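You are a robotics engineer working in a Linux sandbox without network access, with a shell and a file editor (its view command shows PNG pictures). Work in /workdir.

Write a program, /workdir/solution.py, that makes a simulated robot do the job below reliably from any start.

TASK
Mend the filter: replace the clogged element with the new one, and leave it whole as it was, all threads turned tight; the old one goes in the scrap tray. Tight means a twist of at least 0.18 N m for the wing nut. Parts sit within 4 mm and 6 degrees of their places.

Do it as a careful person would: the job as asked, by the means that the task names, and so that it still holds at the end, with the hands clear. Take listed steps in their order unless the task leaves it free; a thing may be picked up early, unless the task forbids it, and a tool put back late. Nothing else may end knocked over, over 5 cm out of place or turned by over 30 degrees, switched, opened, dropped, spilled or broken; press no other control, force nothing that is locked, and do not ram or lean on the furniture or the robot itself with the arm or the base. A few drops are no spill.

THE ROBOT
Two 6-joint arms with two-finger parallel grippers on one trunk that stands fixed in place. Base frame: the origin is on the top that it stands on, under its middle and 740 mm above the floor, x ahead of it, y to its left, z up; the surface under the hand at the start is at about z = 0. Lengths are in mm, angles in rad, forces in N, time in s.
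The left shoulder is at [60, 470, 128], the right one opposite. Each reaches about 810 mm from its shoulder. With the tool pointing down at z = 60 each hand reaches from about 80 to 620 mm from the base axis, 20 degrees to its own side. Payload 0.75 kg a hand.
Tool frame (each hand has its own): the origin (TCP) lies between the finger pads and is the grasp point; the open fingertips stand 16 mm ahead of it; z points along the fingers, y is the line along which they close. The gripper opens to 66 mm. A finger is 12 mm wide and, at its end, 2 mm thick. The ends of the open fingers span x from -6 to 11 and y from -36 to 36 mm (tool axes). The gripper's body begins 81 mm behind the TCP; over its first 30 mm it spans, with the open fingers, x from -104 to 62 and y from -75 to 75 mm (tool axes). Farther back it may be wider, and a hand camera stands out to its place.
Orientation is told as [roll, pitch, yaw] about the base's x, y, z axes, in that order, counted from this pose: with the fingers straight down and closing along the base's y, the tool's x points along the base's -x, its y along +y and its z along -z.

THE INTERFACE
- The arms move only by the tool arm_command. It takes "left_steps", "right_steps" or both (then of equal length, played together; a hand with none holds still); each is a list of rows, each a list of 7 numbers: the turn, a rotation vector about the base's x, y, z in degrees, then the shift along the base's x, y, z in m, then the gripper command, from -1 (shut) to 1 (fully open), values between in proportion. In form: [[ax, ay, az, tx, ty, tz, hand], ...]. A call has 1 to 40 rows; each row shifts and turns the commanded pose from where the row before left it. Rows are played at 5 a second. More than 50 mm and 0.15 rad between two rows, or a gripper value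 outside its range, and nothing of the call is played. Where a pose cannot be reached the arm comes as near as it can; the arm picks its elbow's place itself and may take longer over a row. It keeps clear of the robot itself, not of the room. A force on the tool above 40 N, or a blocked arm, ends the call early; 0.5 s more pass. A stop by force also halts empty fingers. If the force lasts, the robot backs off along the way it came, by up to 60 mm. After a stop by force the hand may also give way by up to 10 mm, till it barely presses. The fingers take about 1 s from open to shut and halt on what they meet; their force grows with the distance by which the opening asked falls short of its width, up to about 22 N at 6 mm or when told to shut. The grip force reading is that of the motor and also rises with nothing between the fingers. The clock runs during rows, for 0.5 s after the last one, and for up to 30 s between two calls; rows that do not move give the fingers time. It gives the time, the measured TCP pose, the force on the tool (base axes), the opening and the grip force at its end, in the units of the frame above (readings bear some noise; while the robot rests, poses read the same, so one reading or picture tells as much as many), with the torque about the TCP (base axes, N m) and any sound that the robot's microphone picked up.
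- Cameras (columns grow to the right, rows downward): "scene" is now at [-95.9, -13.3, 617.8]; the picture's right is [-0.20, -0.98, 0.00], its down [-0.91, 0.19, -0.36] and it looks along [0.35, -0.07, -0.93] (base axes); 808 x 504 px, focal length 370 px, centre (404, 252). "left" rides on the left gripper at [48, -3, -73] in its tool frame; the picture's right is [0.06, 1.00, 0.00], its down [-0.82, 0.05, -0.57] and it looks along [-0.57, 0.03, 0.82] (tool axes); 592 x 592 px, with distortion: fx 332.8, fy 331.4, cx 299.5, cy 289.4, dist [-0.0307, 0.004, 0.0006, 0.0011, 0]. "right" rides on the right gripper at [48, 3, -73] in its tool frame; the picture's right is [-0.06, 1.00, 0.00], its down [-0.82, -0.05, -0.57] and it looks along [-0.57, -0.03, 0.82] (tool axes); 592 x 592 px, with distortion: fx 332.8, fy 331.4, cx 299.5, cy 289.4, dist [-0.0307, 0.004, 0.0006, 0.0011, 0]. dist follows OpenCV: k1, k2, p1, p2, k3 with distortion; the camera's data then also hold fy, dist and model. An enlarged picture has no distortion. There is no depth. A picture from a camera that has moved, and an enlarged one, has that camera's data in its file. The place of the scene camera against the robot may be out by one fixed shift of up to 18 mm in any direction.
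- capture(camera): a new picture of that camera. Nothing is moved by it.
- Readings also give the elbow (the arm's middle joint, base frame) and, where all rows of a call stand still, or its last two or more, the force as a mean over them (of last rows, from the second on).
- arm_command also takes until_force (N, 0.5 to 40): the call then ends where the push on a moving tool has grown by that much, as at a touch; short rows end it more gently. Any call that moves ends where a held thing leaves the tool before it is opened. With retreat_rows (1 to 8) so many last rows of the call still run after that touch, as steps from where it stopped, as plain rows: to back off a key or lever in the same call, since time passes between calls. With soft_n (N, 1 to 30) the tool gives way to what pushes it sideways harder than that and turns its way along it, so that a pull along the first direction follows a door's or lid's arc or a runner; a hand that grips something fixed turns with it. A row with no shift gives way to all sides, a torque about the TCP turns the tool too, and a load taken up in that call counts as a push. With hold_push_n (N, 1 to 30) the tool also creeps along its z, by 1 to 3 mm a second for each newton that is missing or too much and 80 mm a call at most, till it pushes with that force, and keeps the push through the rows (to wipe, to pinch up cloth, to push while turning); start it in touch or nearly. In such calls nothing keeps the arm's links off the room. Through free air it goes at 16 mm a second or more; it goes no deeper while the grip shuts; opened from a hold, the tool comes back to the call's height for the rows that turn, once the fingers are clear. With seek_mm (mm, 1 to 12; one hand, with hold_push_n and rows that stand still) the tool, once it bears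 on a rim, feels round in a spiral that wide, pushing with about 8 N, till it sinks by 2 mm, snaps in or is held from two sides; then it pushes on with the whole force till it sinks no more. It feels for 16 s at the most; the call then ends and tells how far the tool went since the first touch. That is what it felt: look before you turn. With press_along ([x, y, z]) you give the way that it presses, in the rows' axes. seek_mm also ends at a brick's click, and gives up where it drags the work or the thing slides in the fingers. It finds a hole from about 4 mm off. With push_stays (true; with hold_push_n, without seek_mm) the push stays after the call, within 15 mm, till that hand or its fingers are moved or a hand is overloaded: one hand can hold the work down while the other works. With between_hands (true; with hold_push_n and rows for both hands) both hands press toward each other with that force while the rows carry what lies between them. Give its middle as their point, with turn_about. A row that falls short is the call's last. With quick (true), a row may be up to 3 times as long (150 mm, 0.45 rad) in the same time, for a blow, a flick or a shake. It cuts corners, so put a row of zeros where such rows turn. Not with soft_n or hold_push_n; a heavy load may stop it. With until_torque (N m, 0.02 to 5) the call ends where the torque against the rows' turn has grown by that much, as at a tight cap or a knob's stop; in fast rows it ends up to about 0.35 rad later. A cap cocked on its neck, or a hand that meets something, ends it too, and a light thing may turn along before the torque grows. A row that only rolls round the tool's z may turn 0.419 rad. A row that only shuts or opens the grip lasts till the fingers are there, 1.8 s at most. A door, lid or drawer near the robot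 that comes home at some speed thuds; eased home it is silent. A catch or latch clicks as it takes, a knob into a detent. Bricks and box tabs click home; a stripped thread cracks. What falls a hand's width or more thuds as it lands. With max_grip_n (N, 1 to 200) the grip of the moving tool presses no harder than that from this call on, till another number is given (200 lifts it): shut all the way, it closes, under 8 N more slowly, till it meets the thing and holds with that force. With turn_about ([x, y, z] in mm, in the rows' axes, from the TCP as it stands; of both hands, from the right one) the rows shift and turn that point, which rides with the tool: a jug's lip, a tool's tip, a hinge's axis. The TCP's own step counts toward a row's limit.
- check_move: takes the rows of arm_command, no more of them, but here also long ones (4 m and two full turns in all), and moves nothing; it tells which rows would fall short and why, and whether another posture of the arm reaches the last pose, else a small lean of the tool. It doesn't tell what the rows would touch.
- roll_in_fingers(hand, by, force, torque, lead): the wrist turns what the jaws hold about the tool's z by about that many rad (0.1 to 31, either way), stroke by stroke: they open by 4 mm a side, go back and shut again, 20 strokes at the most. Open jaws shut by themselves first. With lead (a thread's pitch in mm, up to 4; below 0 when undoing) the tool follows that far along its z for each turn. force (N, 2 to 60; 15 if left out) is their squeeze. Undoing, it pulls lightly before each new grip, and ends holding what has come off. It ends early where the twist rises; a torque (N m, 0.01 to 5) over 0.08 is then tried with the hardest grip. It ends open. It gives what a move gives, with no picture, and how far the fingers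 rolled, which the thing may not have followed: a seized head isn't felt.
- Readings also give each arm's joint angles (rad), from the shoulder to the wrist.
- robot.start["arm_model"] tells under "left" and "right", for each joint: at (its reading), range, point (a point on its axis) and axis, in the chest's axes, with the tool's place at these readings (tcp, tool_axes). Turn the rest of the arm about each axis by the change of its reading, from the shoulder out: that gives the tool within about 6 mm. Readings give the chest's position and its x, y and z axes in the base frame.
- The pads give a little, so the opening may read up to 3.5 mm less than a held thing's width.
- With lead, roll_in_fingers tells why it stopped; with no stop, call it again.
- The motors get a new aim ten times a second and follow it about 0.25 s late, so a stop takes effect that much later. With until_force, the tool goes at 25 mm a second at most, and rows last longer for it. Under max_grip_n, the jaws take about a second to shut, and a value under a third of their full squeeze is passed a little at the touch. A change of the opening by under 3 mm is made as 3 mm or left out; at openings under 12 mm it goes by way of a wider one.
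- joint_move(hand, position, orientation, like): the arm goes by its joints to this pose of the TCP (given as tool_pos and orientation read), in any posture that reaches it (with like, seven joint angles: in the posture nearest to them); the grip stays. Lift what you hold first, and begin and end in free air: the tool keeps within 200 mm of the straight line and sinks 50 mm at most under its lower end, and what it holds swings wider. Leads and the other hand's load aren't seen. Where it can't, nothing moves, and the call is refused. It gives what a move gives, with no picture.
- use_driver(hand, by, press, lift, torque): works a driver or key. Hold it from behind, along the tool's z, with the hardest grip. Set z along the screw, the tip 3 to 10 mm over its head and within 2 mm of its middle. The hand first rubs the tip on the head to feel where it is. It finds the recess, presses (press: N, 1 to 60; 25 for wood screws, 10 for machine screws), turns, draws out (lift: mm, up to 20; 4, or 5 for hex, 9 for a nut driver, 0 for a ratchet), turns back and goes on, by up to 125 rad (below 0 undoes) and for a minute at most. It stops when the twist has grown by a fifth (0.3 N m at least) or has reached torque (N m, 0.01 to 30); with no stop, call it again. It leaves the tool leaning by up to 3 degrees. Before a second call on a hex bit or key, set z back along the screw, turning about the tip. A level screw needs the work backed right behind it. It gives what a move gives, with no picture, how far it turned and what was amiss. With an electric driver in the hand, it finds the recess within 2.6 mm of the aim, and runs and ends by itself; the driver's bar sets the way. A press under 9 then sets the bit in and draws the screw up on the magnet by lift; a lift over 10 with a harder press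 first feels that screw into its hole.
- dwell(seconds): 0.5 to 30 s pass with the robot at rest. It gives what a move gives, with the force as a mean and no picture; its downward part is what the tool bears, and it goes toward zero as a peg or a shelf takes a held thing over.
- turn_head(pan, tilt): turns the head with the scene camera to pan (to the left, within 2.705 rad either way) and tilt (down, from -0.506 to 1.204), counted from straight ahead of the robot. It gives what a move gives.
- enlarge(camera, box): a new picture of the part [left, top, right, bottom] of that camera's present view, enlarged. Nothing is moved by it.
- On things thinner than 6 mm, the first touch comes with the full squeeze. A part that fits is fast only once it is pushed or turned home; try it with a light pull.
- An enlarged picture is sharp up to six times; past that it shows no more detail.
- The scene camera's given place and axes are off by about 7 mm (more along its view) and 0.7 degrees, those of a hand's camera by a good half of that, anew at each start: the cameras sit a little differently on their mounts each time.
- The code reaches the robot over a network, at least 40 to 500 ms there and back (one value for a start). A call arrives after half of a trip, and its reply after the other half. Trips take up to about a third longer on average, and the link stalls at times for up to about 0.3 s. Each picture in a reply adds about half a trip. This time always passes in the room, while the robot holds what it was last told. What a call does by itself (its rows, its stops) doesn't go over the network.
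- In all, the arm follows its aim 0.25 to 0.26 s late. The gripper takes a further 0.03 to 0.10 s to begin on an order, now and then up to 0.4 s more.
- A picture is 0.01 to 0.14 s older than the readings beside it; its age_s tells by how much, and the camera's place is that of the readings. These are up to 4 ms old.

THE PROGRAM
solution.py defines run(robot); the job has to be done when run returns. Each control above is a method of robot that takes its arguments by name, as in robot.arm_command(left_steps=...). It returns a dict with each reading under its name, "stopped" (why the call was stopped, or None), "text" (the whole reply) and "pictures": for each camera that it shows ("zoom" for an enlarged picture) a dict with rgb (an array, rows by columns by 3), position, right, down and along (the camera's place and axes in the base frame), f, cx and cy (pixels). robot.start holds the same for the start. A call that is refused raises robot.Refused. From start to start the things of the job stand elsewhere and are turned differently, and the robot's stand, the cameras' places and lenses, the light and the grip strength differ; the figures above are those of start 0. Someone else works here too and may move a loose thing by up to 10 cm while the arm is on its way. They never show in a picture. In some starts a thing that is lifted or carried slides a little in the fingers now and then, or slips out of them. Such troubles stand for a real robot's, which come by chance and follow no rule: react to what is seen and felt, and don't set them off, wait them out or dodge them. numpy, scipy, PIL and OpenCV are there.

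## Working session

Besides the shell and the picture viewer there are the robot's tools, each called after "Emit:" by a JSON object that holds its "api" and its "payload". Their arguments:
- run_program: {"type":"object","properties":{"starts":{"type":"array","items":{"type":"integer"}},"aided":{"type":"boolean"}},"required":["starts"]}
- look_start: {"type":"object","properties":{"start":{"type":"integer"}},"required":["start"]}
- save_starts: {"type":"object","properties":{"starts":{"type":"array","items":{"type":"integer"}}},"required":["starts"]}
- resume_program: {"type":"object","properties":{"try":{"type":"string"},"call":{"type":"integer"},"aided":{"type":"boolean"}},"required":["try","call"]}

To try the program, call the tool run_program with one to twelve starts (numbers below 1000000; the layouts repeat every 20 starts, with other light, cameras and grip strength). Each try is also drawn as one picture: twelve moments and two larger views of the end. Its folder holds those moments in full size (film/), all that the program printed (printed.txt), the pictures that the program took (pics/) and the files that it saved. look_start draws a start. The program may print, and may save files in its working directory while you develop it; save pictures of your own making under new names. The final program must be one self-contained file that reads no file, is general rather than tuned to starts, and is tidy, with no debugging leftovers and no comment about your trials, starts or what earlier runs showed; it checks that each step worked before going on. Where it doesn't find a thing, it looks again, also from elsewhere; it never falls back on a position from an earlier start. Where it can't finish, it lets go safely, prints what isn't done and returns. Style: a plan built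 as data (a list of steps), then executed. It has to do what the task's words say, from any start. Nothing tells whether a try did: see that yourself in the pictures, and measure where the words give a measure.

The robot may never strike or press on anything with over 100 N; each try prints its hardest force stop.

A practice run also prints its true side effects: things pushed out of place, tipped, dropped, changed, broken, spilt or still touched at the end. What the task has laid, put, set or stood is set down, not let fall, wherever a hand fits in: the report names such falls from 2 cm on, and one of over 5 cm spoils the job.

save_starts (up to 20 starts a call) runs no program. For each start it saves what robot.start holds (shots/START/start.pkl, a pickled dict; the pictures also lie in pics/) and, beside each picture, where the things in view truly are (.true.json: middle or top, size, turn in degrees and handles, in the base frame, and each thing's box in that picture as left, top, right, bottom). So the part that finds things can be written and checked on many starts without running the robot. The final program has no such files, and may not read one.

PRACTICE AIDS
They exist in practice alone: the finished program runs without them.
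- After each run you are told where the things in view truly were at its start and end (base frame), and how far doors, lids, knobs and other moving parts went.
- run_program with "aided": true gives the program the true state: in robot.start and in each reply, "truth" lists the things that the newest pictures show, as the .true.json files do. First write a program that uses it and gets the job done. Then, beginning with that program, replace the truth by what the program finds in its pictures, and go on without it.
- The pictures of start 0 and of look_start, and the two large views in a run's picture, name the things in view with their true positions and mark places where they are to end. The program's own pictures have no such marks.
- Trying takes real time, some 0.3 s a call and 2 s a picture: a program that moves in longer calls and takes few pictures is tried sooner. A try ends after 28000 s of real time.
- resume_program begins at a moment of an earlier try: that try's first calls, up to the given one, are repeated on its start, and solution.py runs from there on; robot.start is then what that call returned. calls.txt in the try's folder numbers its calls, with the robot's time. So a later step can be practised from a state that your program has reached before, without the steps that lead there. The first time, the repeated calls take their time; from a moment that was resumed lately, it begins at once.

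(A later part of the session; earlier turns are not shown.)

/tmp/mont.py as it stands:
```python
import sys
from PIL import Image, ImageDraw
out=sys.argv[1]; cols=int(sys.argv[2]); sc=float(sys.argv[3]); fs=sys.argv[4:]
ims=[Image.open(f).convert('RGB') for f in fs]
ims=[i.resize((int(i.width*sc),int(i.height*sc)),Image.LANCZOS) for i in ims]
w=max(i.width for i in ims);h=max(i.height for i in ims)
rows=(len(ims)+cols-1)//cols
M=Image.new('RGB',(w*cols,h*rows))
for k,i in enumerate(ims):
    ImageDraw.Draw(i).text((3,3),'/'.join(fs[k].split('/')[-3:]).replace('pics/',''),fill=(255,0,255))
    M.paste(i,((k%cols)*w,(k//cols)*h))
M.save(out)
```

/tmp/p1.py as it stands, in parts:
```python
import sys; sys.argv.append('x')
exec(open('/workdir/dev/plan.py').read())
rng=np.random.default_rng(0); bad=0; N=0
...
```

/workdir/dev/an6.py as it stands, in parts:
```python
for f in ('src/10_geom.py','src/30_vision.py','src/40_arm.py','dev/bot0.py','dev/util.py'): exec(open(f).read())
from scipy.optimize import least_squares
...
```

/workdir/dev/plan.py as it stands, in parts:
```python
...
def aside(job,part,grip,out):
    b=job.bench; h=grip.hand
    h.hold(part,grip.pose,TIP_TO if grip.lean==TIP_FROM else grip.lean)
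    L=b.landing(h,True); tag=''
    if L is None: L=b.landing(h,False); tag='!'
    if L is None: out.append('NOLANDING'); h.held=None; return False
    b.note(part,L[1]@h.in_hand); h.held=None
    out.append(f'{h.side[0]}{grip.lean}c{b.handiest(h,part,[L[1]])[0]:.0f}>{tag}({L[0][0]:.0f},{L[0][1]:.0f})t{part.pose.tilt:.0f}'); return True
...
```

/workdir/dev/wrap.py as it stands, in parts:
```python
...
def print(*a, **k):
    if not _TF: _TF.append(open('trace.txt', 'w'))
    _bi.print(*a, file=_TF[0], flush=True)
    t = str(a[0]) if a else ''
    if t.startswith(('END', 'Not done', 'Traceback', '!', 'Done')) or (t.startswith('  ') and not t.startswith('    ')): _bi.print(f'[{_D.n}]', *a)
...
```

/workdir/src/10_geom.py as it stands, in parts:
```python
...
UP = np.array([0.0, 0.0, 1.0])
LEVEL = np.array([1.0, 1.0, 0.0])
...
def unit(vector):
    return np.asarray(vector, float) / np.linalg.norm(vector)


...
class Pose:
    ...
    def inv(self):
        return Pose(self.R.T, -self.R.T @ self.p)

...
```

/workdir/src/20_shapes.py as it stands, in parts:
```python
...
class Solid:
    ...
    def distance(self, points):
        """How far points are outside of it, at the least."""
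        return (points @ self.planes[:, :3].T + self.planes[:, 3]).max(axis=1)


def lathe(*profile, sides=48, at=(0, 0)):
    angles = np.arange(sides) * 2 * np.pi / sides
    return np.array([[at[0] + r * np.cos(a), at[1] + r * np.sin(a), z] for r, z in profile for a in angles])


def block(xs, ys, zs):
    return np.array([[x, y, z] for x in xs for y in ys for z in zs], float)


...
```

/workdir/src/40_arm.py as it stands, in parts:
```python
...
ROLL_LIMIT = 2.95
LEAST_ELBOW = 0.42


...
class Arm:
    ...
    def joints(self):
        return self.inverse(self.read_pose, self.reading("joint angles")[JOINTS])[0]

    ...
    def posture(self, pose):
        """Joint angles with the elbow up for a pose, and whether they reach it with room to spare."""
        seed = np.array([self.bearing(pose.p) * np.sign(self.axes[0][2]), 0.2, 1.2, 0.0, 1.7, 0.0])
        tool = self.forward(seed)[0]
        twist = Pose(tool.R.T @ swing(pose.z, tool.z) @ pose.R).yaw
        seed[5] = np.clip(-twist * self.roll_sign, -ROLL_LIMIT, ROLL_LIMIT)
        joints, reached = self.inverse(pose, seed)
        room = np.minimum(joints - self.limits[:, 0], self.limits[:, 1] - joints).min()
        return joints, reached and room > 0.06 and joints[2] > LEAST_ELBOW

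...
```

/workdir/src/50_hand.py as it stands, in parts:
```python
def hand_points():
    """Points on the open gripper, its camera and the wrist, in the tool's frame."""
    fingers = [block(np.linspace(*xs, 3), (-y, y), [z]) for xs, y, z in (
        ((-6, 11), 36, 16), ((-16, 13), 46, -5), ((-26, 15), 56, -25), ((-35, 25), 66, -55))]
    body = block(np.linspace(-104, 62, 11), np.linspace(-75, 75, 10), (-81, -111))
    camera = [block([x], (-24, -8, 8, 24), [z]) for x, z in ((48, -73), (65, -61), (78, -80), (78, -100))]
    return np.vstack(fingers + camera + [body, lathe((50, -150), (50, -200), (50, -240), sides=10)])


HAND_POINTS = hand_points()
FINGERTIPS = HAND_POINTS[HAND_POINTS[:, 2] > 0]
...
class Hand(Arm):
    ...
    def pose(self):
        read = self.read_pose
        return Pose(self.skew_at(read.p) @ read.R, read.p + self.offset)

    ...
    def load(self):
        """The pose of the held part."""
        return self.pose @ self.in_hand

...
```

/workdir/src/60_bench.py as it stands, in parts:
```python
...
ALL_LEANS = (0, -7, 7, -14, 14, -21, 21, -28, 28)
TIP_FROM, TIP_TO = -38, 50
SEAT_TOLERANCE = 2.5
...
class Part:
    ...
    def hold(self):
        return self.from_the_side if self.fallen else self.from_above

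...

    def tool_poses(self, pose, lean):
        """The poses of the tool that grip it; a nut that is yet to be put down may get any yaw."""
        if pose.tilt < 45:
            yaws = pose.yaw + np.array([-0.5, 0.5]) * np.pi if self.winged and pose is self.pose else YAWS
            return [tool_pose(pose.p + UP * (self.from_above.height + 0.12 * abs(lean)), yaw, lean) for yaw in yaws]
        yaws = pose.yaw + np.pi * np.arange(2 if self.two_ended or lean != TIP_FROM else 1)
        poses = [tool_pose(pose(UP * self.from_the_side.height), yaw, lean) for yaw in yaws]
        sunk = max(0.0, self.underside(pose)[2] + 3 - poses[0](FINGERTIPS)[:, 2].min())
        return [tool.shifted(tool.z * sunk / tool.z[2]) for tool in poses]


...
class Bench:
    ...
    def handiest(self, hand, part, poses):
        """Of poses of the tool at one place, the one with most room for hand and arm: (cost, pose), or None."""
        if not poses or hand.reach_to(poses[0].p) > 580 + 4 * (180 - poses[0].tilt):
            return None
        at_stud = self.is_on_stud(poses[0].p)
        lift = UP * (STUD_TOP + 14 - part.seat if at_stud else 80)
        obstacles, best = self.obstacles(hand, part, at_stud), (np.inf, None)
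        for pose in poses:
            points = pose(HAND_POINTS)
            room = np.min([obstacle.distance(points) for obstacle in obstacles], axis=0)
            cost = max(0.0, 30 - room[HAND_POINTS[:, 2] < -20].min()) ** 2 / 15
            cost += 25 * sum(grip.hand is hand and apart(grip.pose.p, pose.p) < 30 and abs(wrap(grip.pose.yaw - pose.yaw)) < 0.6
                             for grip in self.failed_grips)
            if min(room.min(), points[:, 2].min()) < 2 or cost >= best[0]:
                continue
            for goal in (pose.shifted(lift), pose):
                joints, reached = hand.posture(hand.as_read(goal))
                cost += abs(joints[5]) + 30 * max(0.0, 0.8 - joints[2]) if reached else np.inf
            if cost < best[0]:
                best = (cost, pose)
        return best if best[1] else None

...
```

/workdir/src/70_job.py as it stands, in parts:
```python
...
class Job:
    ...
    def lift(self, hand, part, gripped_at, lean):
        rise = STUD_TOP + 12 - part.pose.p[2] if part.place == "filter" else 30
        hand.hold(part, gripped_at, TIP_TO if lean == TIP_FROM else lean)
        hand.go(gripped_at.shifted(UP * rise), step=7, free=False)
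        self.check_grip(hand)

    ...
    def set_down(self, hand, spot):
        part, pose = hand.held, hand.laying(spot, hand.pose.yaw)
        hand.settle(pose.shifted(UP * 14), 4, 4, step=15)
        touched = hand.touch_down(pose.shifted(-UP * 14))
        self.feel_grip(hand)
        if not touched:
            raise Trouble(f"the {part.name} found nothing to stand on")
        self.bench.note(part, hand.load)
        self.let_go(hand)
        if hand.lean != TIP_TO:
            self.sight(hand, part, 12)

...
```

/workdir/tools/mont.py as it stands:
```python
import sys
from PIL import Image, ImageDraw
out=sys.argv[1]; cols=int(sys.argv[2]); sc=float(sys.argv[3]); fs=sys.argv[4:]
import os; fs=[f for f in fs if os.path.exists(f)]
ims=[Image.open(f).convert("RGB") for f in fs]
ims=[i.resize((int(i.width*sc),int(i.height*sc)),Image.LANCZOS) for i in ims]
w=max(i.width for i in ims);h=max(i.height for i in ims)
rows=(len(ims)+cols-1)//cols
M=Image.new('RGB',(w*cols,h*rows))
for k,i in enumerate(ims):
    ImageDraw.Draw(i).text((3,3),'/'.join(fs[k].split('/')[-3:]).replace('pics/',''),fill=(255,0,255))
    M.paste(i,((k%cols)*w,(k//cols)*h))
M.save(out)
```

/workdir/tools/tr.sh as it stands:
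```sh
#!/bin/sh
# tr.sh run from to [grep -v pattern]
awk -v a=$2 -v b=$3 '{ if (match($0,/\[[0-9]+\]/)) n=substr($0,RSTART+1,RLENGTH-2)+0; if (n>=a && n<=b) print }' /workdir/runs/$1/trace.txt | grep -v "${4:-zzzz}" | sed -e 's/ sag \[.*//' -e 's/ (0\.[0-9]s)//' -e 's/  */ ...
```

Emit:
{"api": "run_program", "payload": {"starts": [8,6], "aided": true}}

```text
start 8: the program ran to its end; ended at 167 s after 133 calls; force stops 1, the hardest at 54 N; side effects: none; picture: runs/018_start8/film.png
truly, at the start (base frame, mm): new element middle [324.0, -44.0, 33.0], turned 72.0 degrees; filter cover middle [300.0, 100.0, 110.0], turned -90.0 degrees; wing nut middle [300.0, 100.0, 156.0], turned -90.0 degrees; scrap tray top [300.0, 370.0, 4.0], turned -90.0 degrees; scrap tray middle [300.0, 370.0, 15.0], turned -90.0 degrees; fuel filter box middle [610.0, -450.0, 45.0], turned -85.0 degrees; fuel filter box middle [620.0, -355.0, 45.0], turned -93.0 degrees; diesel filter leaflet middle [536.0, 14.0, 133.0], turned -98.0 degrees
truly, at the end (base frame, mm): new element middle [324.0, -44.0, 33.0], turned 72.0 degrees; filter cover middle [300.0, 100.0, 110.0], turned -90.0 degrees; wing nut middle [300.0, 100.0, 156.0], turned -90.0 degrees; scrap tray top [300.0, 370.0, 4.0], turned -90.0 degrees; scrap tray middle [300.0, 370.0, 15.0], turned -90.0 degrees; diesel filter leaflet middle [536.0, 14.0, 133.0], turned -98.0 degrees
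[29] ! dy 0 sign 1 lean 0 roll 0: model 16 got 13.2 tilt 0.2 False F [-1.4 -2.7 17.4] M [-0.25, 0.05, 0.02] call 29
[41] ! dy 90 sign 1 lean -38 roll 0: model 16 got 5.5 tilt 38.6 False F [-5.8 -5.4 22. ] M [-0.23, -0.05, -0.01] call 41
[56] ! dy 90 sign 1 lean -50 roll 0: model 28 got 3.8 tilt 50.1 False F [ -3.  -11.9  33. ] M [0.31, 4.24, 1.26] call 56
[70] ! dy 90 sign 1 lean -62 roll 0: model 54 got 32.0 tilt 62.1 False F [-0.8 -9.5 23.6] M [0.06, 3.36, 0.92] call 70
[83] ! dy 90 sign 1 lean -75 roll 0: model 79 got 63.6 tilt 75.0 False F [-1.8 -6.3 25.2] M [-0.13, 3.83, 0.96] call 83
[94] ! dy 0 sign 1 lean 45 roll 0: model 19 got 18.6 tilt 46.3 False F [ -4.4 -11.5  19.3] M [-0.28, 0.05, -0.05] call 94
[105] ! dy 0 sign 1 lean 58 roll 0: model 24 got 17.0 tilt 59.7 False F [ -3.3 -13.6  17.4] M [-0.17, 0.11, 0.08] call 105
[107] ! skip 0 70 0
[115] ! dy 90 sign 1 lean 58 roll 0: model 24 got 22.5 tilt 59.2 False F [ 2.1 -4.8 20.6] M [-0.12, -0.11, 0.07] call 115
[130] ! dy 90 sign -1 lean 0 roll 50: model 38 got 9.5 tilt 49.9 False F [ 0.2  2.5 13.7] M [0.76, -0.11, -0.02] call 130
[132] ! skip 90 0 62
[132] ! skip 90 0 75
[133] END calls 133 sim 166.8 real 155 cpu 3

start 6: the program ran to its end; ended at 150 s after 112 calls; force stops 0; side effects: none; picture: runs/018_start6/film.png
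truly, at the start (base frame, mm): new element middle [357.0, -138.0, 33.0], turned 122.0 degrees; filter cover middle [250.0, 50.0, 110.0], turned -90.0 degrees; wing nut middle [250.0, 50.0, 156.0], turned -90.0 degrees; scrap tray top [250.0, 320.0, 4.0], turned -90.0 degrees; scrap tray middle [250.0, 320.0, 15.0], turned -90.0 degrees; diesel filter leaflet middle [514.0, 73.0, 133.0], turned -89.0 degrees; fuel filter box middle [560.0, -500.0, 45.0], turned -85.0 degrees; fuel filter box middle [570.0, -405.0, 45.0], turned -93.0 degrees
truly, at the end (base frame, mm): new element middle [357.0, -138.0, 33.0], turned 122.0 degrees; filter cover middle [250.0, 50.0, 110.0], turned -90.0 degrees; wing nut middle [250.0, 50.0, 156.0], turned -90.0 degrees; scrap tray top [250.0, 320.0, 4.0], turned -90.0 degrees; scrap tray middle [250.0, 320.0, 15.0], turned -90.0 degrees; diesel filter leaflet middle [514.0, 73.0, 133.0], turned -89.0 degrees
[28] ! dy 0 sign 1 lean 0 roll 0: model 16 got 12.8 tilt 0.1 False F [-2.7 -8.5 29.9] M [-0.34, 0.12, 0.02] call 28
[39] ! dy 90 sign 1 lean -38 roll 0: model 16 got 9.2 tilt 38.4 False F [-7.  -6.5 23.6] M [-0.09, 0.07, 0.08] call 39
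[52] ! dy 90 sign 1 lean -50 roll 0: model 28 got 10.2 tilt 50.0 False F [-2.6 -7.5 17.2] M [0.85, 2.38, 0.91] call 52
[65] ! dy 90 sign 1 lean -62 roll 0: model 54 got 38.7 tilt 61.9 False F [ -0.6 -15.7  28.1] M [1.01, 3.42, 1.4] call 65
[76] ! dy 90 sign 1 lean -75 roll 0: model 79 got 71.1 tilt 74.8 False F [-1.5 -7.8 19.2] M [0.46, 2.8, 1.18] call 76
[79] ! trouble the hand met something on its way
[90] ! dy 0 sign 1 lean 58 roll 0: model 24 got 10.6 tilt 59.2 False F [-4.2 -9.8 17.6] M [-0.14, 0.01, -0.04] call 90
[92] ! skip 0 70 0
[93] ! trouble the hand met something on its way
[108] ! dy 90 sign 1 lean 0 roll 50: model 38 got 10.1 tilt 51.1 False F [ -8.1 -21.3  25. ] M [0.02, 0.09, 0.14] call 108
[111] ! trouble the hand met something on its way
[111] ! skip 90 0 75
[112] END calls 112 sim 150.1 real 139 cpu 3
```

```bash
cd /workdir && sh tools/tr.sh 018_start6 74 112 | cut -c1-260; sh tools/tr.sh 018_start8 1 133 | grep -i "stop\|share" | cut -c1-260; ls runs/018_start8/pics | grep -c zoom; python3 tools/mont.py /tmp/a.png 3 0.7 $(ls runs/018_start8/pics/*zoom.png | tail -9)
```

```text
 [76] 92s ease_to False miss [-0.7 0.6 86.1] r at [ 166.1 -173.3 71.1] yaw 160 J6 -0.57 o 0.0 F [-1.5 -7.8 19.2] M [0.46, 2.8, 1.18] off [-3.2 -3.9 -5.3]
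! dy 90 sign 1 lean -75 roll 0: model 79 got 71.1 tilt 74.8 False F [-1.5 -7.8 19.2] M [0.46, 2.8, 1.18] call 76
 [79] STOP None | [] [167.4, -170.7, 81.9] [-0.7, 0.3, 1.9] [-0.08, 0.03, 0.0]
! trouble the hand met something on its way
 [81] 105s cross miss [0.7 0.7 1.2] r at [ 167.5 -173.2 50. ] yaw 71 J6 0.08 o 0.0 F [ 1.5 1.1 -4.8] M [0.09, 0.01, -0.03] off [-3.2 -3.9 -5.3]
 [90] 117s ease_to False miss [-0.1 0.4 25.6] r at [ 166.7 -173.5 10.6] yaw 70 J6 0.04 o 0.0 F [-4.2 -9.8 17.6] M [-0.14, 0.01, -0.04] off [-3.2 -3.9 -5.3]
! dy 0 sign 1 lean 58 roll 0: model 24 got 10.6 tilt 59.2 False F [-4.2 -9.8 17.6] M [-0.14, 0.01, -0.04] call 90
! skip 0 70 0
 [93] STOP None | [] [167.9, -170.6, 127.8] [-0.1, 4.6, 1.0] [-0.02, -0.07, -0.01]
! trouble the hand met something on its way
 [95] 130s cross miss [ 1.2 -4.4 2.2] r at [ 168. -178.3 65.1] yaw 158 J6 1.30 o 0.0 F [-0.7 1.3 -2.7] M [0.08, -0.04, -0.07] off [-3.2 -3.9 -5.3]
 [108] 146s ease_to False miss [ 0.3 1.2 25.1] r at [ 167.1 -172.7 10.1] yaw 160 J6 1.54 o 0.0 F [ -8.1 -21.3 25. ] M [0.02, 0.09, 0.14] off [-3.2 -3.9 -5.3]
! dy 90 sign 1 lean 0 roll 50: model 38 got 10.1 tilt 51.1 False F [ -8.1 -21.3 25. ] M [0.02, 0.09, 0.14] call 108
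 [111] STOP None | [] [168.9, -168.8, 140.9] [1.3, 3.9, 0.8] [-0.05, 0.08, -0.01]
! trouble the hand met something on its way
! skip 90 0 75
 [112] 150s opening r at [ 165.3 -172.8 136. ] yaw 161 J6 1.34 o 65.9 F [2. 2.6 0.4] M [-0.12, 0.02, 0.03] off [-3.2 -3.9 -5.3]
END calls 112 sim 150.1 real 139 cpu 3
 [2] 1s find_lens share 0.72 moved [-3.5 8.1 -5. ] at [ 206.5 -424.6 349.2] tilt [ 0.7 -0.1] yaw 44 
 [4] 3s find_lens share 0.86 moved [-0. -0. -0.] at [ 208.2 -433. 353.7] tilt [ 1.1 -0. ] yaw 84 
 [6] 4s find_lens share 0.84 moved [-1.2 1.5 -2.8] at [207.3 433.2 351. ] tilt [ 0.7 -0.7] yaw -45 
 [9] 6s search_table share 0.65 moved [11.3 2.6 -3.3] at [303.8 106.4 -3.3] tilt [ 0.4 -0.2] yaw -0 
 [12] 6s search_table share 0.99 moved [-25.2 3.4 -2.9] at [543.8 21.7 -2.9] tilt [ 0.4 -0.2] yaw -8 
 [14] 6s search_table share 0.57 moved [-5.7 -1.6 2.1] at [297.4 375.9 2.1] tilt [ 0.3 -0.2] yaw -90 
 [16] 6s search_table new element share 0.90 moved [ 1.4 -0.2 -4.8] at [331.2 -36.6 -4.8] tilt [-0.2 -0.1] yaw 1 TRUE[16] [324.0, -44.0] z[0.0, 66.0] yaw72.0 tilt0
 [16] 6s search_table new element share 0.30 moved [ 1.7 0.2 -2.5] at [298.7 -32.4 25.2] tilt 90 yaw -7 TRUE[16] [324.0, -44.0] z[0.0, 66.0] yaw72.0 tilt0
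 [18] 13s pin share 0.92 moved [-28.5 -4.2 4.8] at [269.5 103.4 5.1] tilt [ 4.8 -1.1] yaw 6 
 [19] 13s pin share 0.87 moved [-0. -0.2 -1.2] at [303.8 106.1 -1.2] tilt [-0. 0.1] yaw 0 
 [133] STOP row 1 (right hand): the force on the tool passed its limit at 54 N (the readings are from after the stop); the commanded pose is now the measured one | ['stops so far: 1, the hardest at 54 N'] [167.
36
```

View /tmp/a.png

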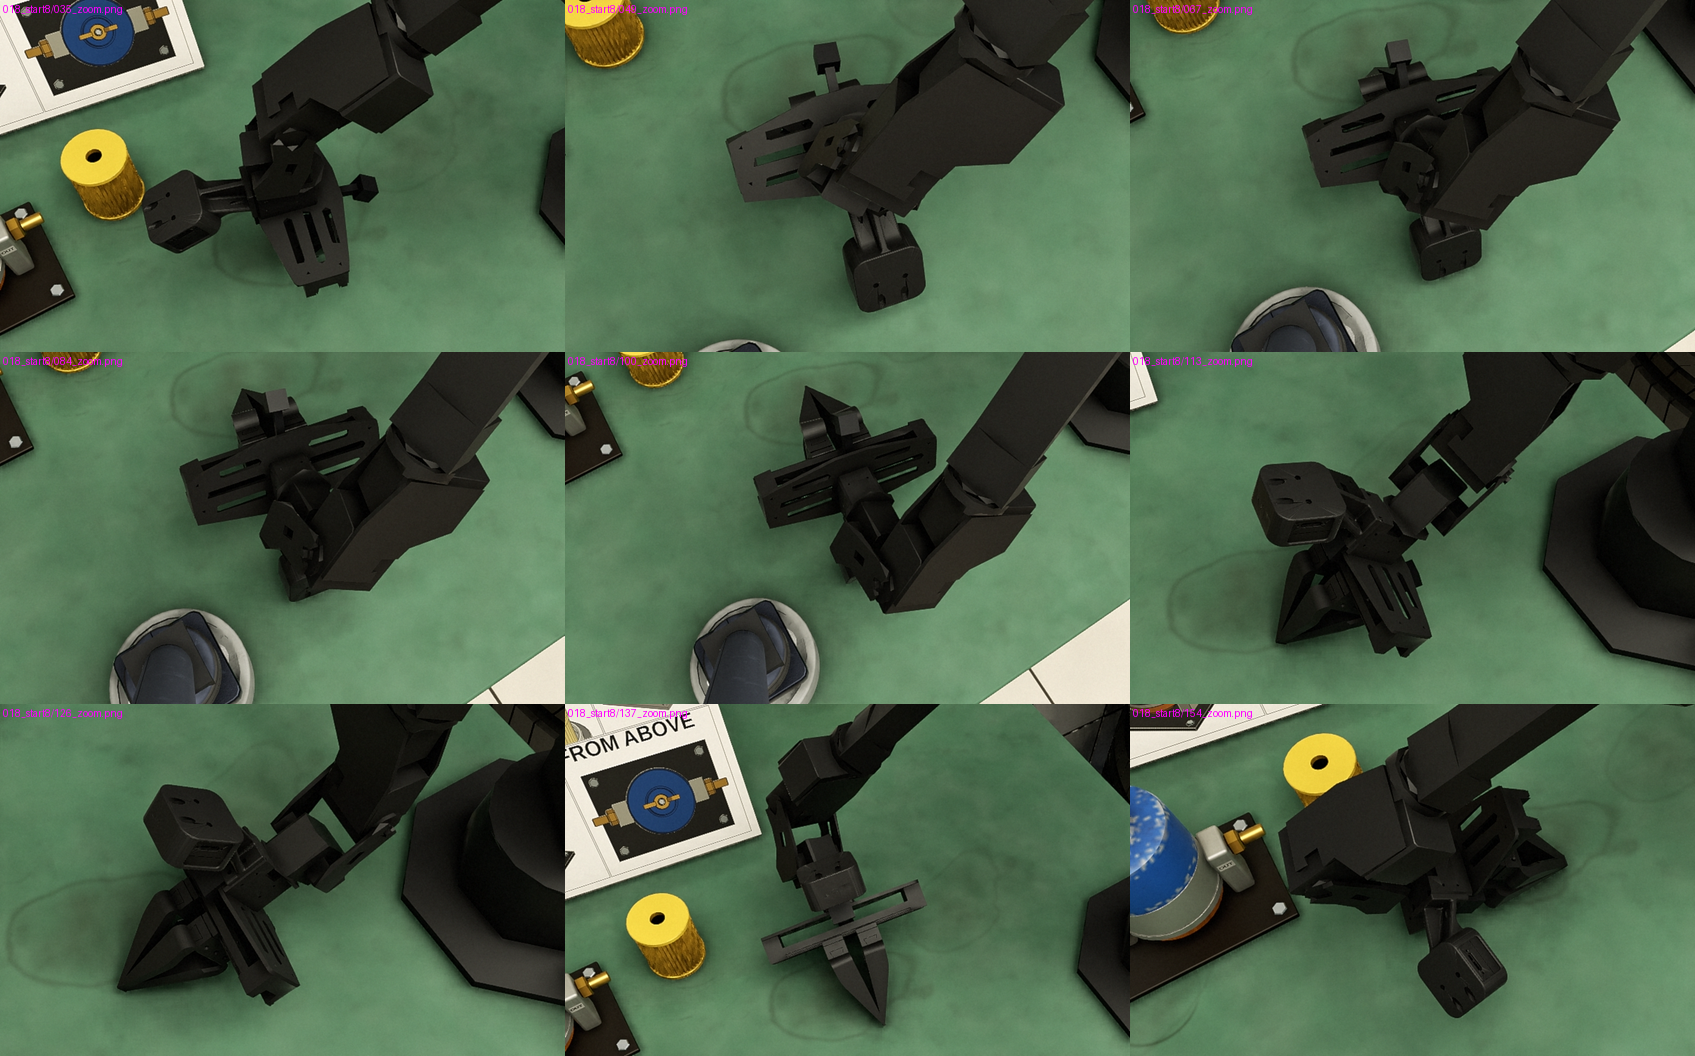

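```bash
cd /workdir && python3 - <<'EOF'
import pickle
for r in pickle.load(open('/workdir/runs/018_start6/log.pkl','rb')):
    if r['n'] in (76,79,80,90,93,111): print(r['n'], len(r['args'].get('right_steps',[])), [l for l in r['text'].split('\n') if 'reach' in l or 'right_joint' in l])
    if r['n']==79:
        for row in r['args']['right_steps']: print([round(x*(1000 if i>2 else 1),1) for i,x in enumerate(row[:6])])
EOF
ls runs/018_start8/pics/*zoom.png | tail -9; python3 tools/mont.py /tmp/a.png 2 1 runs/018_start8/pics/035_zoom.png runs/018_start8/pics/137_zoom.png  runs/018_start8/pics/126_zoom.png runs/018_start8/pics/100_zoom.png
```

```text
76 4 ['right_joint angles: [1.754, 0.466, 0.0, 1.998, -0.955, 1.655, -0.576]']
79 32 ['right_joint angles: [1.229, -0.323, 0.0, 2.656, -0.187, 0.031, 0.222]', "right hand out of reach, approached as far as the arm can: row 30 (row 30: the arm can't take that pose from this posture; short by 7.0 mm and 0.0 rad)"]
[1.5, 0.8, 1.0, -4.7, 6.3, 40.3]
[-0.0, -0.0, 0.0, 0.3, -1.1, 23.9]
[0.0, 0.0, -0.1, 0.1, -1.0, 23.9]
[0.0, 0.1, -0.8, 3.4, -2.2, 23.9]
[4.0, 3.5, -1.5, -0.1, 0.1, -0.3]
[3.5, 3.5, -1.3, 0.1, 0.0, 0.3]
[3.7, 3.4, -1.2, 0.1, 0.0, 0.3]
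[2.9, 3.2, -1.7, 0.5, -3.6, -10.4]
[3.9, 3.2, -1.9, 0.0, 0.2, -7.4]
[4.0, 3.2, -2.1, 0.0, 0.2, -7.4]
[4.1, 3.0, -2.1, 0.0, 0.2, -8.3]
[4.2, 3.0, -2.4, 0.0, 0.2, -8.3]
[4.3, 2.9, -2.6, 0.1, 0.2, -8.3]
[4.3, 2.8, -2.7, 0.0, -0.0, -0.5]
[4.4, 2.7, -2.8, 0.0, -0.0, -0.5]
[4.5, 2.6, -2.9, 0.0, -0.0, -0.5]
[4.5, 2.5, -3.0, 0.0, -0.0, 0.0]
[4.5, 2.4, -3.2, 0.0, -0.0, 0.0]
[4.6, 2.3, -3.3, 0.0, -0.0, 0.0]
[4.6, 2.3, -3.2, 0.0, -0.0, -0.2]
[4.7, 2.2, -3.4, 0.0, -0.0, -0.2]
[4.7, 2.1, -3.6, 0.0, -0.0, -0.2]
[4.8, 2.0, -3.3, 0.0, -0.0, -0.0]
[4.8, 1.9, -3.5, 0.0, -0.0, -0.0]
[4.8, 1.8, -3.7, 0.0, -0.0, -0.0]
[4.9, 1.5, -3.5, 0.0, 0.0, -0.9]
[4.9, 1.6, -3.6, 0.0, 0.0, -0.9]
[4.9, 1.6, -3.1, -3.2, 1.2, -0.9]
[-1.8, -0.4, -1.0, 0.1, 0.1, -31.3]
[-0.1, -0.4, 0.5, -0.2, 0.3, -23.0]
[0.4, 1.3, -0.1, 3.4, -1.1, -23.1]
[0.0, 0.0, 0.0, 0.0, 0.0, 0.0]
80 27 ['right_joint angles: [1.194, -0.119, 0.0, 2.819, -0.079, -0.564, 0.091]']
90 4 ['right_joint angles: [1.213, 0.152, 0.0, 2.841, -0.016, -0.883, 0.042]']
93 40 ['right_joint angles: [1.265, -0.48, 0.0, 2.691, 1.152, -0.07, -1.304]', "right hand out of reach, approached as far as the arm can: row 19 (row 19: the arm can't take that pose from this posture; short by 6.0 mm and 0.07 rad)"]
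111 40 ['right_joint angles: [1.215, -0.51, 0.0, 2.642, -2.955, -0.073, 1.415]', "right hand out of reach, approached as far as the arm can: row 6 (row 6: the arm can't take that pose from this posture; short by 3.0 mm and 0.035 rad)"]
runs/018_start8/pics/035_zoom.png
runs/018_start8/pics/049_zoom.png
runs/018_start8/pics/067_zoom.png
runs/018_start8/pics/084_zoom.png
runs/018_start8/pics/100_zoom.png
runs/018_start8/pics/113_zoom.png
runs/018_start8/pics/126_zoom.png
runs/018_start8/pics/137_zoom.png
runs/018_start8/pics/154_zoom.png
```

```bash
cd /workdir && python3 - <<'EOF'
def sub(f, a, b, n=1):
    s=open(f).read(); assert s.count(a)>=1, (f,a); open(f,'w').write(s.replace(a,b,n))
f='src/50_hand.py'
s=open(f).read(); a=s.index('    body = block('); b=s.index('HAND_POINTS = ')
s=s[:a]+'''    rail = block((-35, 0, 30), np.linspace(-75, 75, 10), (-81, -111))
    bracket = [block([x], (-23, 0, 23), [z]) for x, z in ((-52, -90), (-70, -81), (-88, -93), (-106, -105), (-100, -135))]
    camera = block((44, 62), (-12, 12), (-66, -90))
    return np.vstack(fingers + bracket + [rail, camera, lathe((40, -150), (55, -200), (55, -240), sides=10)])


'''+s[b:]
s=s.replace('"""Points on the open gripper, its camera and the wrist, in the tool\'s frame."""','"""Points on the open gripper, what is mounted on it and the wrist, in the tool\'s frame."""')
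open(f,'w').write(s)
f='src/40_arm.py'
sub(f,'LEAST_ELBOW = 0.42\n','LEAST_BEND = 0.42\n')
sub(f,'joints[2] > LEAST_ELBOW','min(joints[2], joints[4]) > LEAST_BEND')
sub(f,'and whether they reach it with room to spare."""','and whether they reach it with elbow and wrist bent."""')
f='src/60_bench.py'
sub(f,'TIP_FROM, TIP_TO = -38, 50','TIP_FROM, TIP_TO = -44, 54')
sub(f,'''            points = pose(HAND_POINTS)
            room = np.min([obstacle.distance(points) for obstacle in obstacles], axis=0)
            cost = max(0.0, 30 - room[HAND_POINTS[:, 2] < -20].min()) ** 2 / 15
''','''            wrist = pose([0, 0, -200])
            forearm = wrist - UP * 45 + np.outer((50, 100), unit((hand.shoulder - wrist) * LEVEL))
            points = np.vstack([pose(HAND_POINTS), forearm])
            room = np.min([obstacle.distance(points) for obstacle in obstacles], axis=0)
            cost = max(0.0, 30 - room[pose.inv(points)[:, 2] < -20].min()) ** 2 / 15
''')
sub(f,'''    def tool_poses(self''','''    def lean_after(self, lean):
        """The lean with which it is put down after a grip with a lean; from TIP_FROM, that stands it up."""
        return min(TIP_TO, lean + self.pose.tilt) if lean == TIP_FROM else lean

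    def tool_poses(self''')
f='src/70_job.py'
sub(f,'hand.hold(part, gripped_at, TIP_TO if lean == TIP_FROM else lean)','hand.hold(part, gripped_at, part.lean_after(lean))')
sub(f,'if hand.lean != TIP_TO:','if hand.lean in ALL_LEANS:')
sub('dev/plan.py','TIP_TO if grip.lean==TIP_FROM else grip.lean','part.lean_after(grip.lean)')
EOF
python3 dev/plan.py; python3 /tmp/p1.py
```

```text
0 [ 150. -100.] |win r0c1>(0,-140)t0 |cov r0c0>(180,-280)t0 |spr r0c0>(-40,-240)t0 |clo l21 |new r0 |spr r0 |cov r0 |win r0 4.9s
1 [150.   0.] |win l0c5>(-20,120)t0 |cov r0c1>(-20,-140)t0 |spr r0c9>(220,-140)t0 |clo l0 |new r0 |spr r0 |cov r0 |win l0 1.5s
2 [250. 100.] |win l0c0>(100,100)t0 |cov l0c0>(80,220)t0 |spr l0c11>(240,240)t0 |clo l0 |new r0c0>(120,-20)t0 l0 |spr l0 |cov l0 |win l0 2.0s
3 [150.   0.] |win l0c5>(-20,120)t0 |cov r0c1>(-20,-140)t0 |spr r0c3>(240,-140)t0 |clo l0 |new r0 |spr r0 |cov r0 |win l0 1.7s
4 [250.   0.] |win l0c0>(100,80)t0 |cov r0c0>(220,-200)t0 |spr l0c11>(240,140)t0 |clo l0 |new r0 |spr l0 |cov r0 |win r0 1.7s
5 [250.   0.] |win l0c0>(100,80)t0 |cov r0c0>(200,-220)t0 |spr l0c11>(240,140)t0 |clo l0 |new r0 |spr l0 |cov r0 |win r0 1.8s
6 [250.  50.] |win l0c0>(100,80)t0 |cov l0c0>(60,200)t0 |spr l0c11>(180,180)t0 |clo l0 |new r14 |spr l0 |cov l0 |win l0 2.7s
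7 [200.   0.] |win r0c0>(200,-180)t0 |cov r0c1>(40,-120)t0 |spr r0c9>(140,-140)t0 |clo l0 |new r0 |spr r0 |cov r0 |win r0 1.6s
8 [300. 100.] |win l0c1>(160,100)t0 |cov l0c0>(120,240)t0 |spr l0c12>(300,240)t0 |clo l0 |new l7 |spr l0 |cov l0 |win l0 1.4s
9 [250.   0.] |win r0c0>(100,-80)t0 |cov l0c0>(100,80)t0 |spr l0c11>(240,140)t0 |clo l0 |new r0 |spr l0 |cov l0 |win l0 1.6s
10 [250. -50.] |win r0c0>(100,-80)t0 |cov r0c0>(140,-240)t0 |spr r0c7>(140,-140)t0 |clo l14 |new r0 |spr r0 |cov r0 |win r0 3.2s
11 [200.   0.] |win l0c1>(40,120)t0 |cov l0c0>(380,220)t0 |spr l0c11>(200,140)t0 |clo l0 |new r0 |spr l0 |cov l0 |win l0 1.5s
12 [200.   0.] |win r0c0>(200,-180)t0 |cov l0c1>(20,140)t0 |spr r0c5>(120,-140)t0 |clo l0 |new r0 |spr r0 |cov l0 |win r0 1.5s
13 [ 300. -100.] |win r0c0>(280,-280)t0 |cov r0c0>(140,-40)t0 |spr r0c3>(180,-280)t0 |clo l28 |new r0 |spr r0 |cov r0 |win r0 3.2s
14 [350. -50.] |win r0c0>(200,-100)t0 |cov r0c0>(400,-240)t0 |spr r0c2>(160,-200)t0 |clo l28 |new r0 |spr r0 |cov r0 |win r0 3.2s
15 [300. -50.] |win r0c0>(140,-80)t0 |cov r0c0>(140,-220)t0 |spr r0c2>(340,-260)t0 |clo l21 |new r0 |spr r0 |cov r0 |win r0 4.5s
16 [350. -50.] |win r0c0>(200,-60)t0 |cov r0c0>(340,-240)t0 |spr r0c9>(240,-120)t0 |clo l28 |new r0 |spr r0 |cov r0 |win r0 3.2s
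17 [200.   0.] |win r0c3>(220,-160)t0 |cov r0c1>(-20,-140)t0 |spr r0c0>(140,-240)t0 |clo l0 |new r0 |spr r0 |cov r0 |win r0 1.7s
18 [250. -50.] |win r0c0>(100,-80)t0 |cov r0c0>(140,-240)t0 |spr r0c7>(140,-140)t0 |clo l14 |new r0 |spr r0 |cov r0 |win r0 3.3s
19 [200.   0.] |win l0c1>(40,120)t0 |cov l0c0>(380,200)t0 |spr l0c11>(200,140)t0 |clo l0 |new r0 |spr l0 |cov l0 |win l0 1.6s
0 wing nut at [ -79. -158.] table yaw -142 r0c1>(0,-140)t119 r-44c5>(0,-140)t0 r0 0.9s
0 spring at [-86. -65.] table yaw 170 NOLANDING 1.8s
0 wing nut at [  -3. -164.] table yaw -113 r0c1>(0,-140)t119 r-44c5>(0,-140)t0 r0 1.1s
0 new element at [ 65. 115.] table yaw -41 r0c2>(60,-240)t90 r-44c7>(60,-240)t0 r0 3.0s
0 cover at [-83. 145.] table yaw 80 r0c4>(180,-280)t90 r-44c4>(180,-280)t0 r0 1.5s
0 spring at [119. 108.] table yaw 12 NOGRIP 1.3s
2 wing nut at [-212.   13.] table yaw -160 l0c1>(100,100)t119 l-44c5>(100,100)t0 l0 0.6s
2 spring at [-136.  -48.] table yaw -45 NOLANDING 1.3s
2 wing nut at [-172.   42.] table yaw -75 l-44c5>(100,100)t0 l0 0.3s
2 new element at [  79. -193.] table yaw 28 r-44c4>(120,-20)t0 l0 0.9s
2 cover at [-42. 140.] table yaw 178 l-44c4>(80,220)t0 l0 0.5s
2 spring at [  63. -145.] table yaw 11 NOLANDING 1.5s
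4 wing nut at [  79. -118.] table yaw 13 r0c1>(100,-80)t119 r-44c5>(100,-80)t0 l0 0.7s
4 spring at [103.  52.] table yaw 173 l0c14>(180,140)t90 NOLANDING 2.1s
4 wing nut at [96. -6.] table yaw 50 NOGRIP 0.1s
4 new element at [-67. 139.] table yaw -138 l-44c4>(80,200)t0 l0 1.4s
4 cover at [-55. 114.] table yaw -32 l0c2>(60,200)t90 l-44c4>(60,200)t0 l0 1.1s
4 spring at [-103. -166.] table yaw 58 NOGRIP 0.6s
6 wing nut at [-197.   60.] table yaw 17 l-44c5>(100,80)t0 l0 0.5s
6 spring at [109. -63.] table yaw -27 r0c1>(240,-120)t90 NOLANDING 2.2s
6 wing nut at [118.   8.] table yaw 32 l0c0>(100,80)t119 l-44c5>(100,80)t0 l0 0.8s
6 new element at [  43. -207.] table yaw 51 r-44c4>(240,-140)t0 r14 3.2s
6 cover at [-163.  146.] table yaw 127 l0c2>(60,200)t90 l-44c4>(60,200)t0 l0 1.3s
6 spring at [138. -94.] table yaw 24 NOLANDING 1.9s
7 wing nut at [ 92. 140.] table yaw -73 l21c2>(40,120)t119 l-44c5>(40,120)t0 l0 0.7s
7 spring at [ 48. 113.] table yaw 5 l14c2>(40,120)t90 NOLANDING 1.8s
7 wing nut at [-108. -108.] table yaw 78 r0c4>(200,-180)t119 r-44c5>(200,-180)t0 r0 0.7s
7 new element at [ 43. 162.] table yaw 78 l-7c2>(40,120)t90 l-44c4>(40,120)t0 l0 1.8s
7 cover at [ -97. -123.] table yaw 26 r0c2>(40,-140)t90 r-44c3>(40,-140)t0 r0 1.0s
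7 spring at [ -38. -134.] table yaw 66 l14c2>(40,120)t90 NOLANDING 1.8s
10 wing nut at [   0. -111.] table yaw -75 r-44c5>(100,-80)t0 r0 0.5s
10 spring at [112. -81.] table yaw 37 NOGRIP 0.9s
10 wing nut at [107. -86.] table yaw -34 NOGRIP 0.1s
10 new element at [-142.  166.] table yaw -47 l-44c4>(80,100)t0 r7 2.8s
10 cover at [  45. -181.] table yaw -39 r-44c4>(240,-240)t0 r0 0.9s
10 spring at [-119.  145.] table yaw 90 l0c1>(120,60)t90 NOLANDING 2.0s
13 wing nut at [-104.   72.] table yaw -143 r-44c5>(160,-100)t0 r0 0.3s
13 spring at [88. 89.] table yaw 0 r0c1>(160,-160)t90 NOLANDING 1.8s
13 wing nut at [ 97. 143.] table yaw -31 l0c1>(140,-20)t119 l-44c4>(140,-20)t0 r0 0.6s
13 new element at [-195.  -38.] table yaw -79 r0c1>(140,-180)t90 r-44c4>(140,-180)t0 r0 1.7s
13 cover at [-126.  -24.] table yaw 170 r-44c3>(140,-100)t0 r0 0.5s
13 spring at [  40. -146.] table yaw -29 r0c1>(160,-160)t90 NOLANDING 1.8s
14 wing nut at [-159. -105.] table yaw 40 r0c0>(200,-100)t119 l-44c4>(180,0)t0 r0 0.7s
14 spring at [-166.   70.] table yaw 176 l0c0>(160,0)t90 NOLANDING 1.9s
14 wing nut at [ 38. -98.] table yaw 76 NOGRIP 0.0s
14 new element at [   1. -118.] table yaw 132 r0c1>(260,-240)t90 r-44c4>(260,-240)t0 r0 1.6s
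14 cover at [ 108. -103.] table yaw 89 r0c1>(340,-240)t90 r-44c3>(340,-240)t0 r0 0.8s
14 spring at [ -30. -155.] table yaw 30 r-7c3>(280,-220)t90 NOLANDING 2.1s
19 48
```

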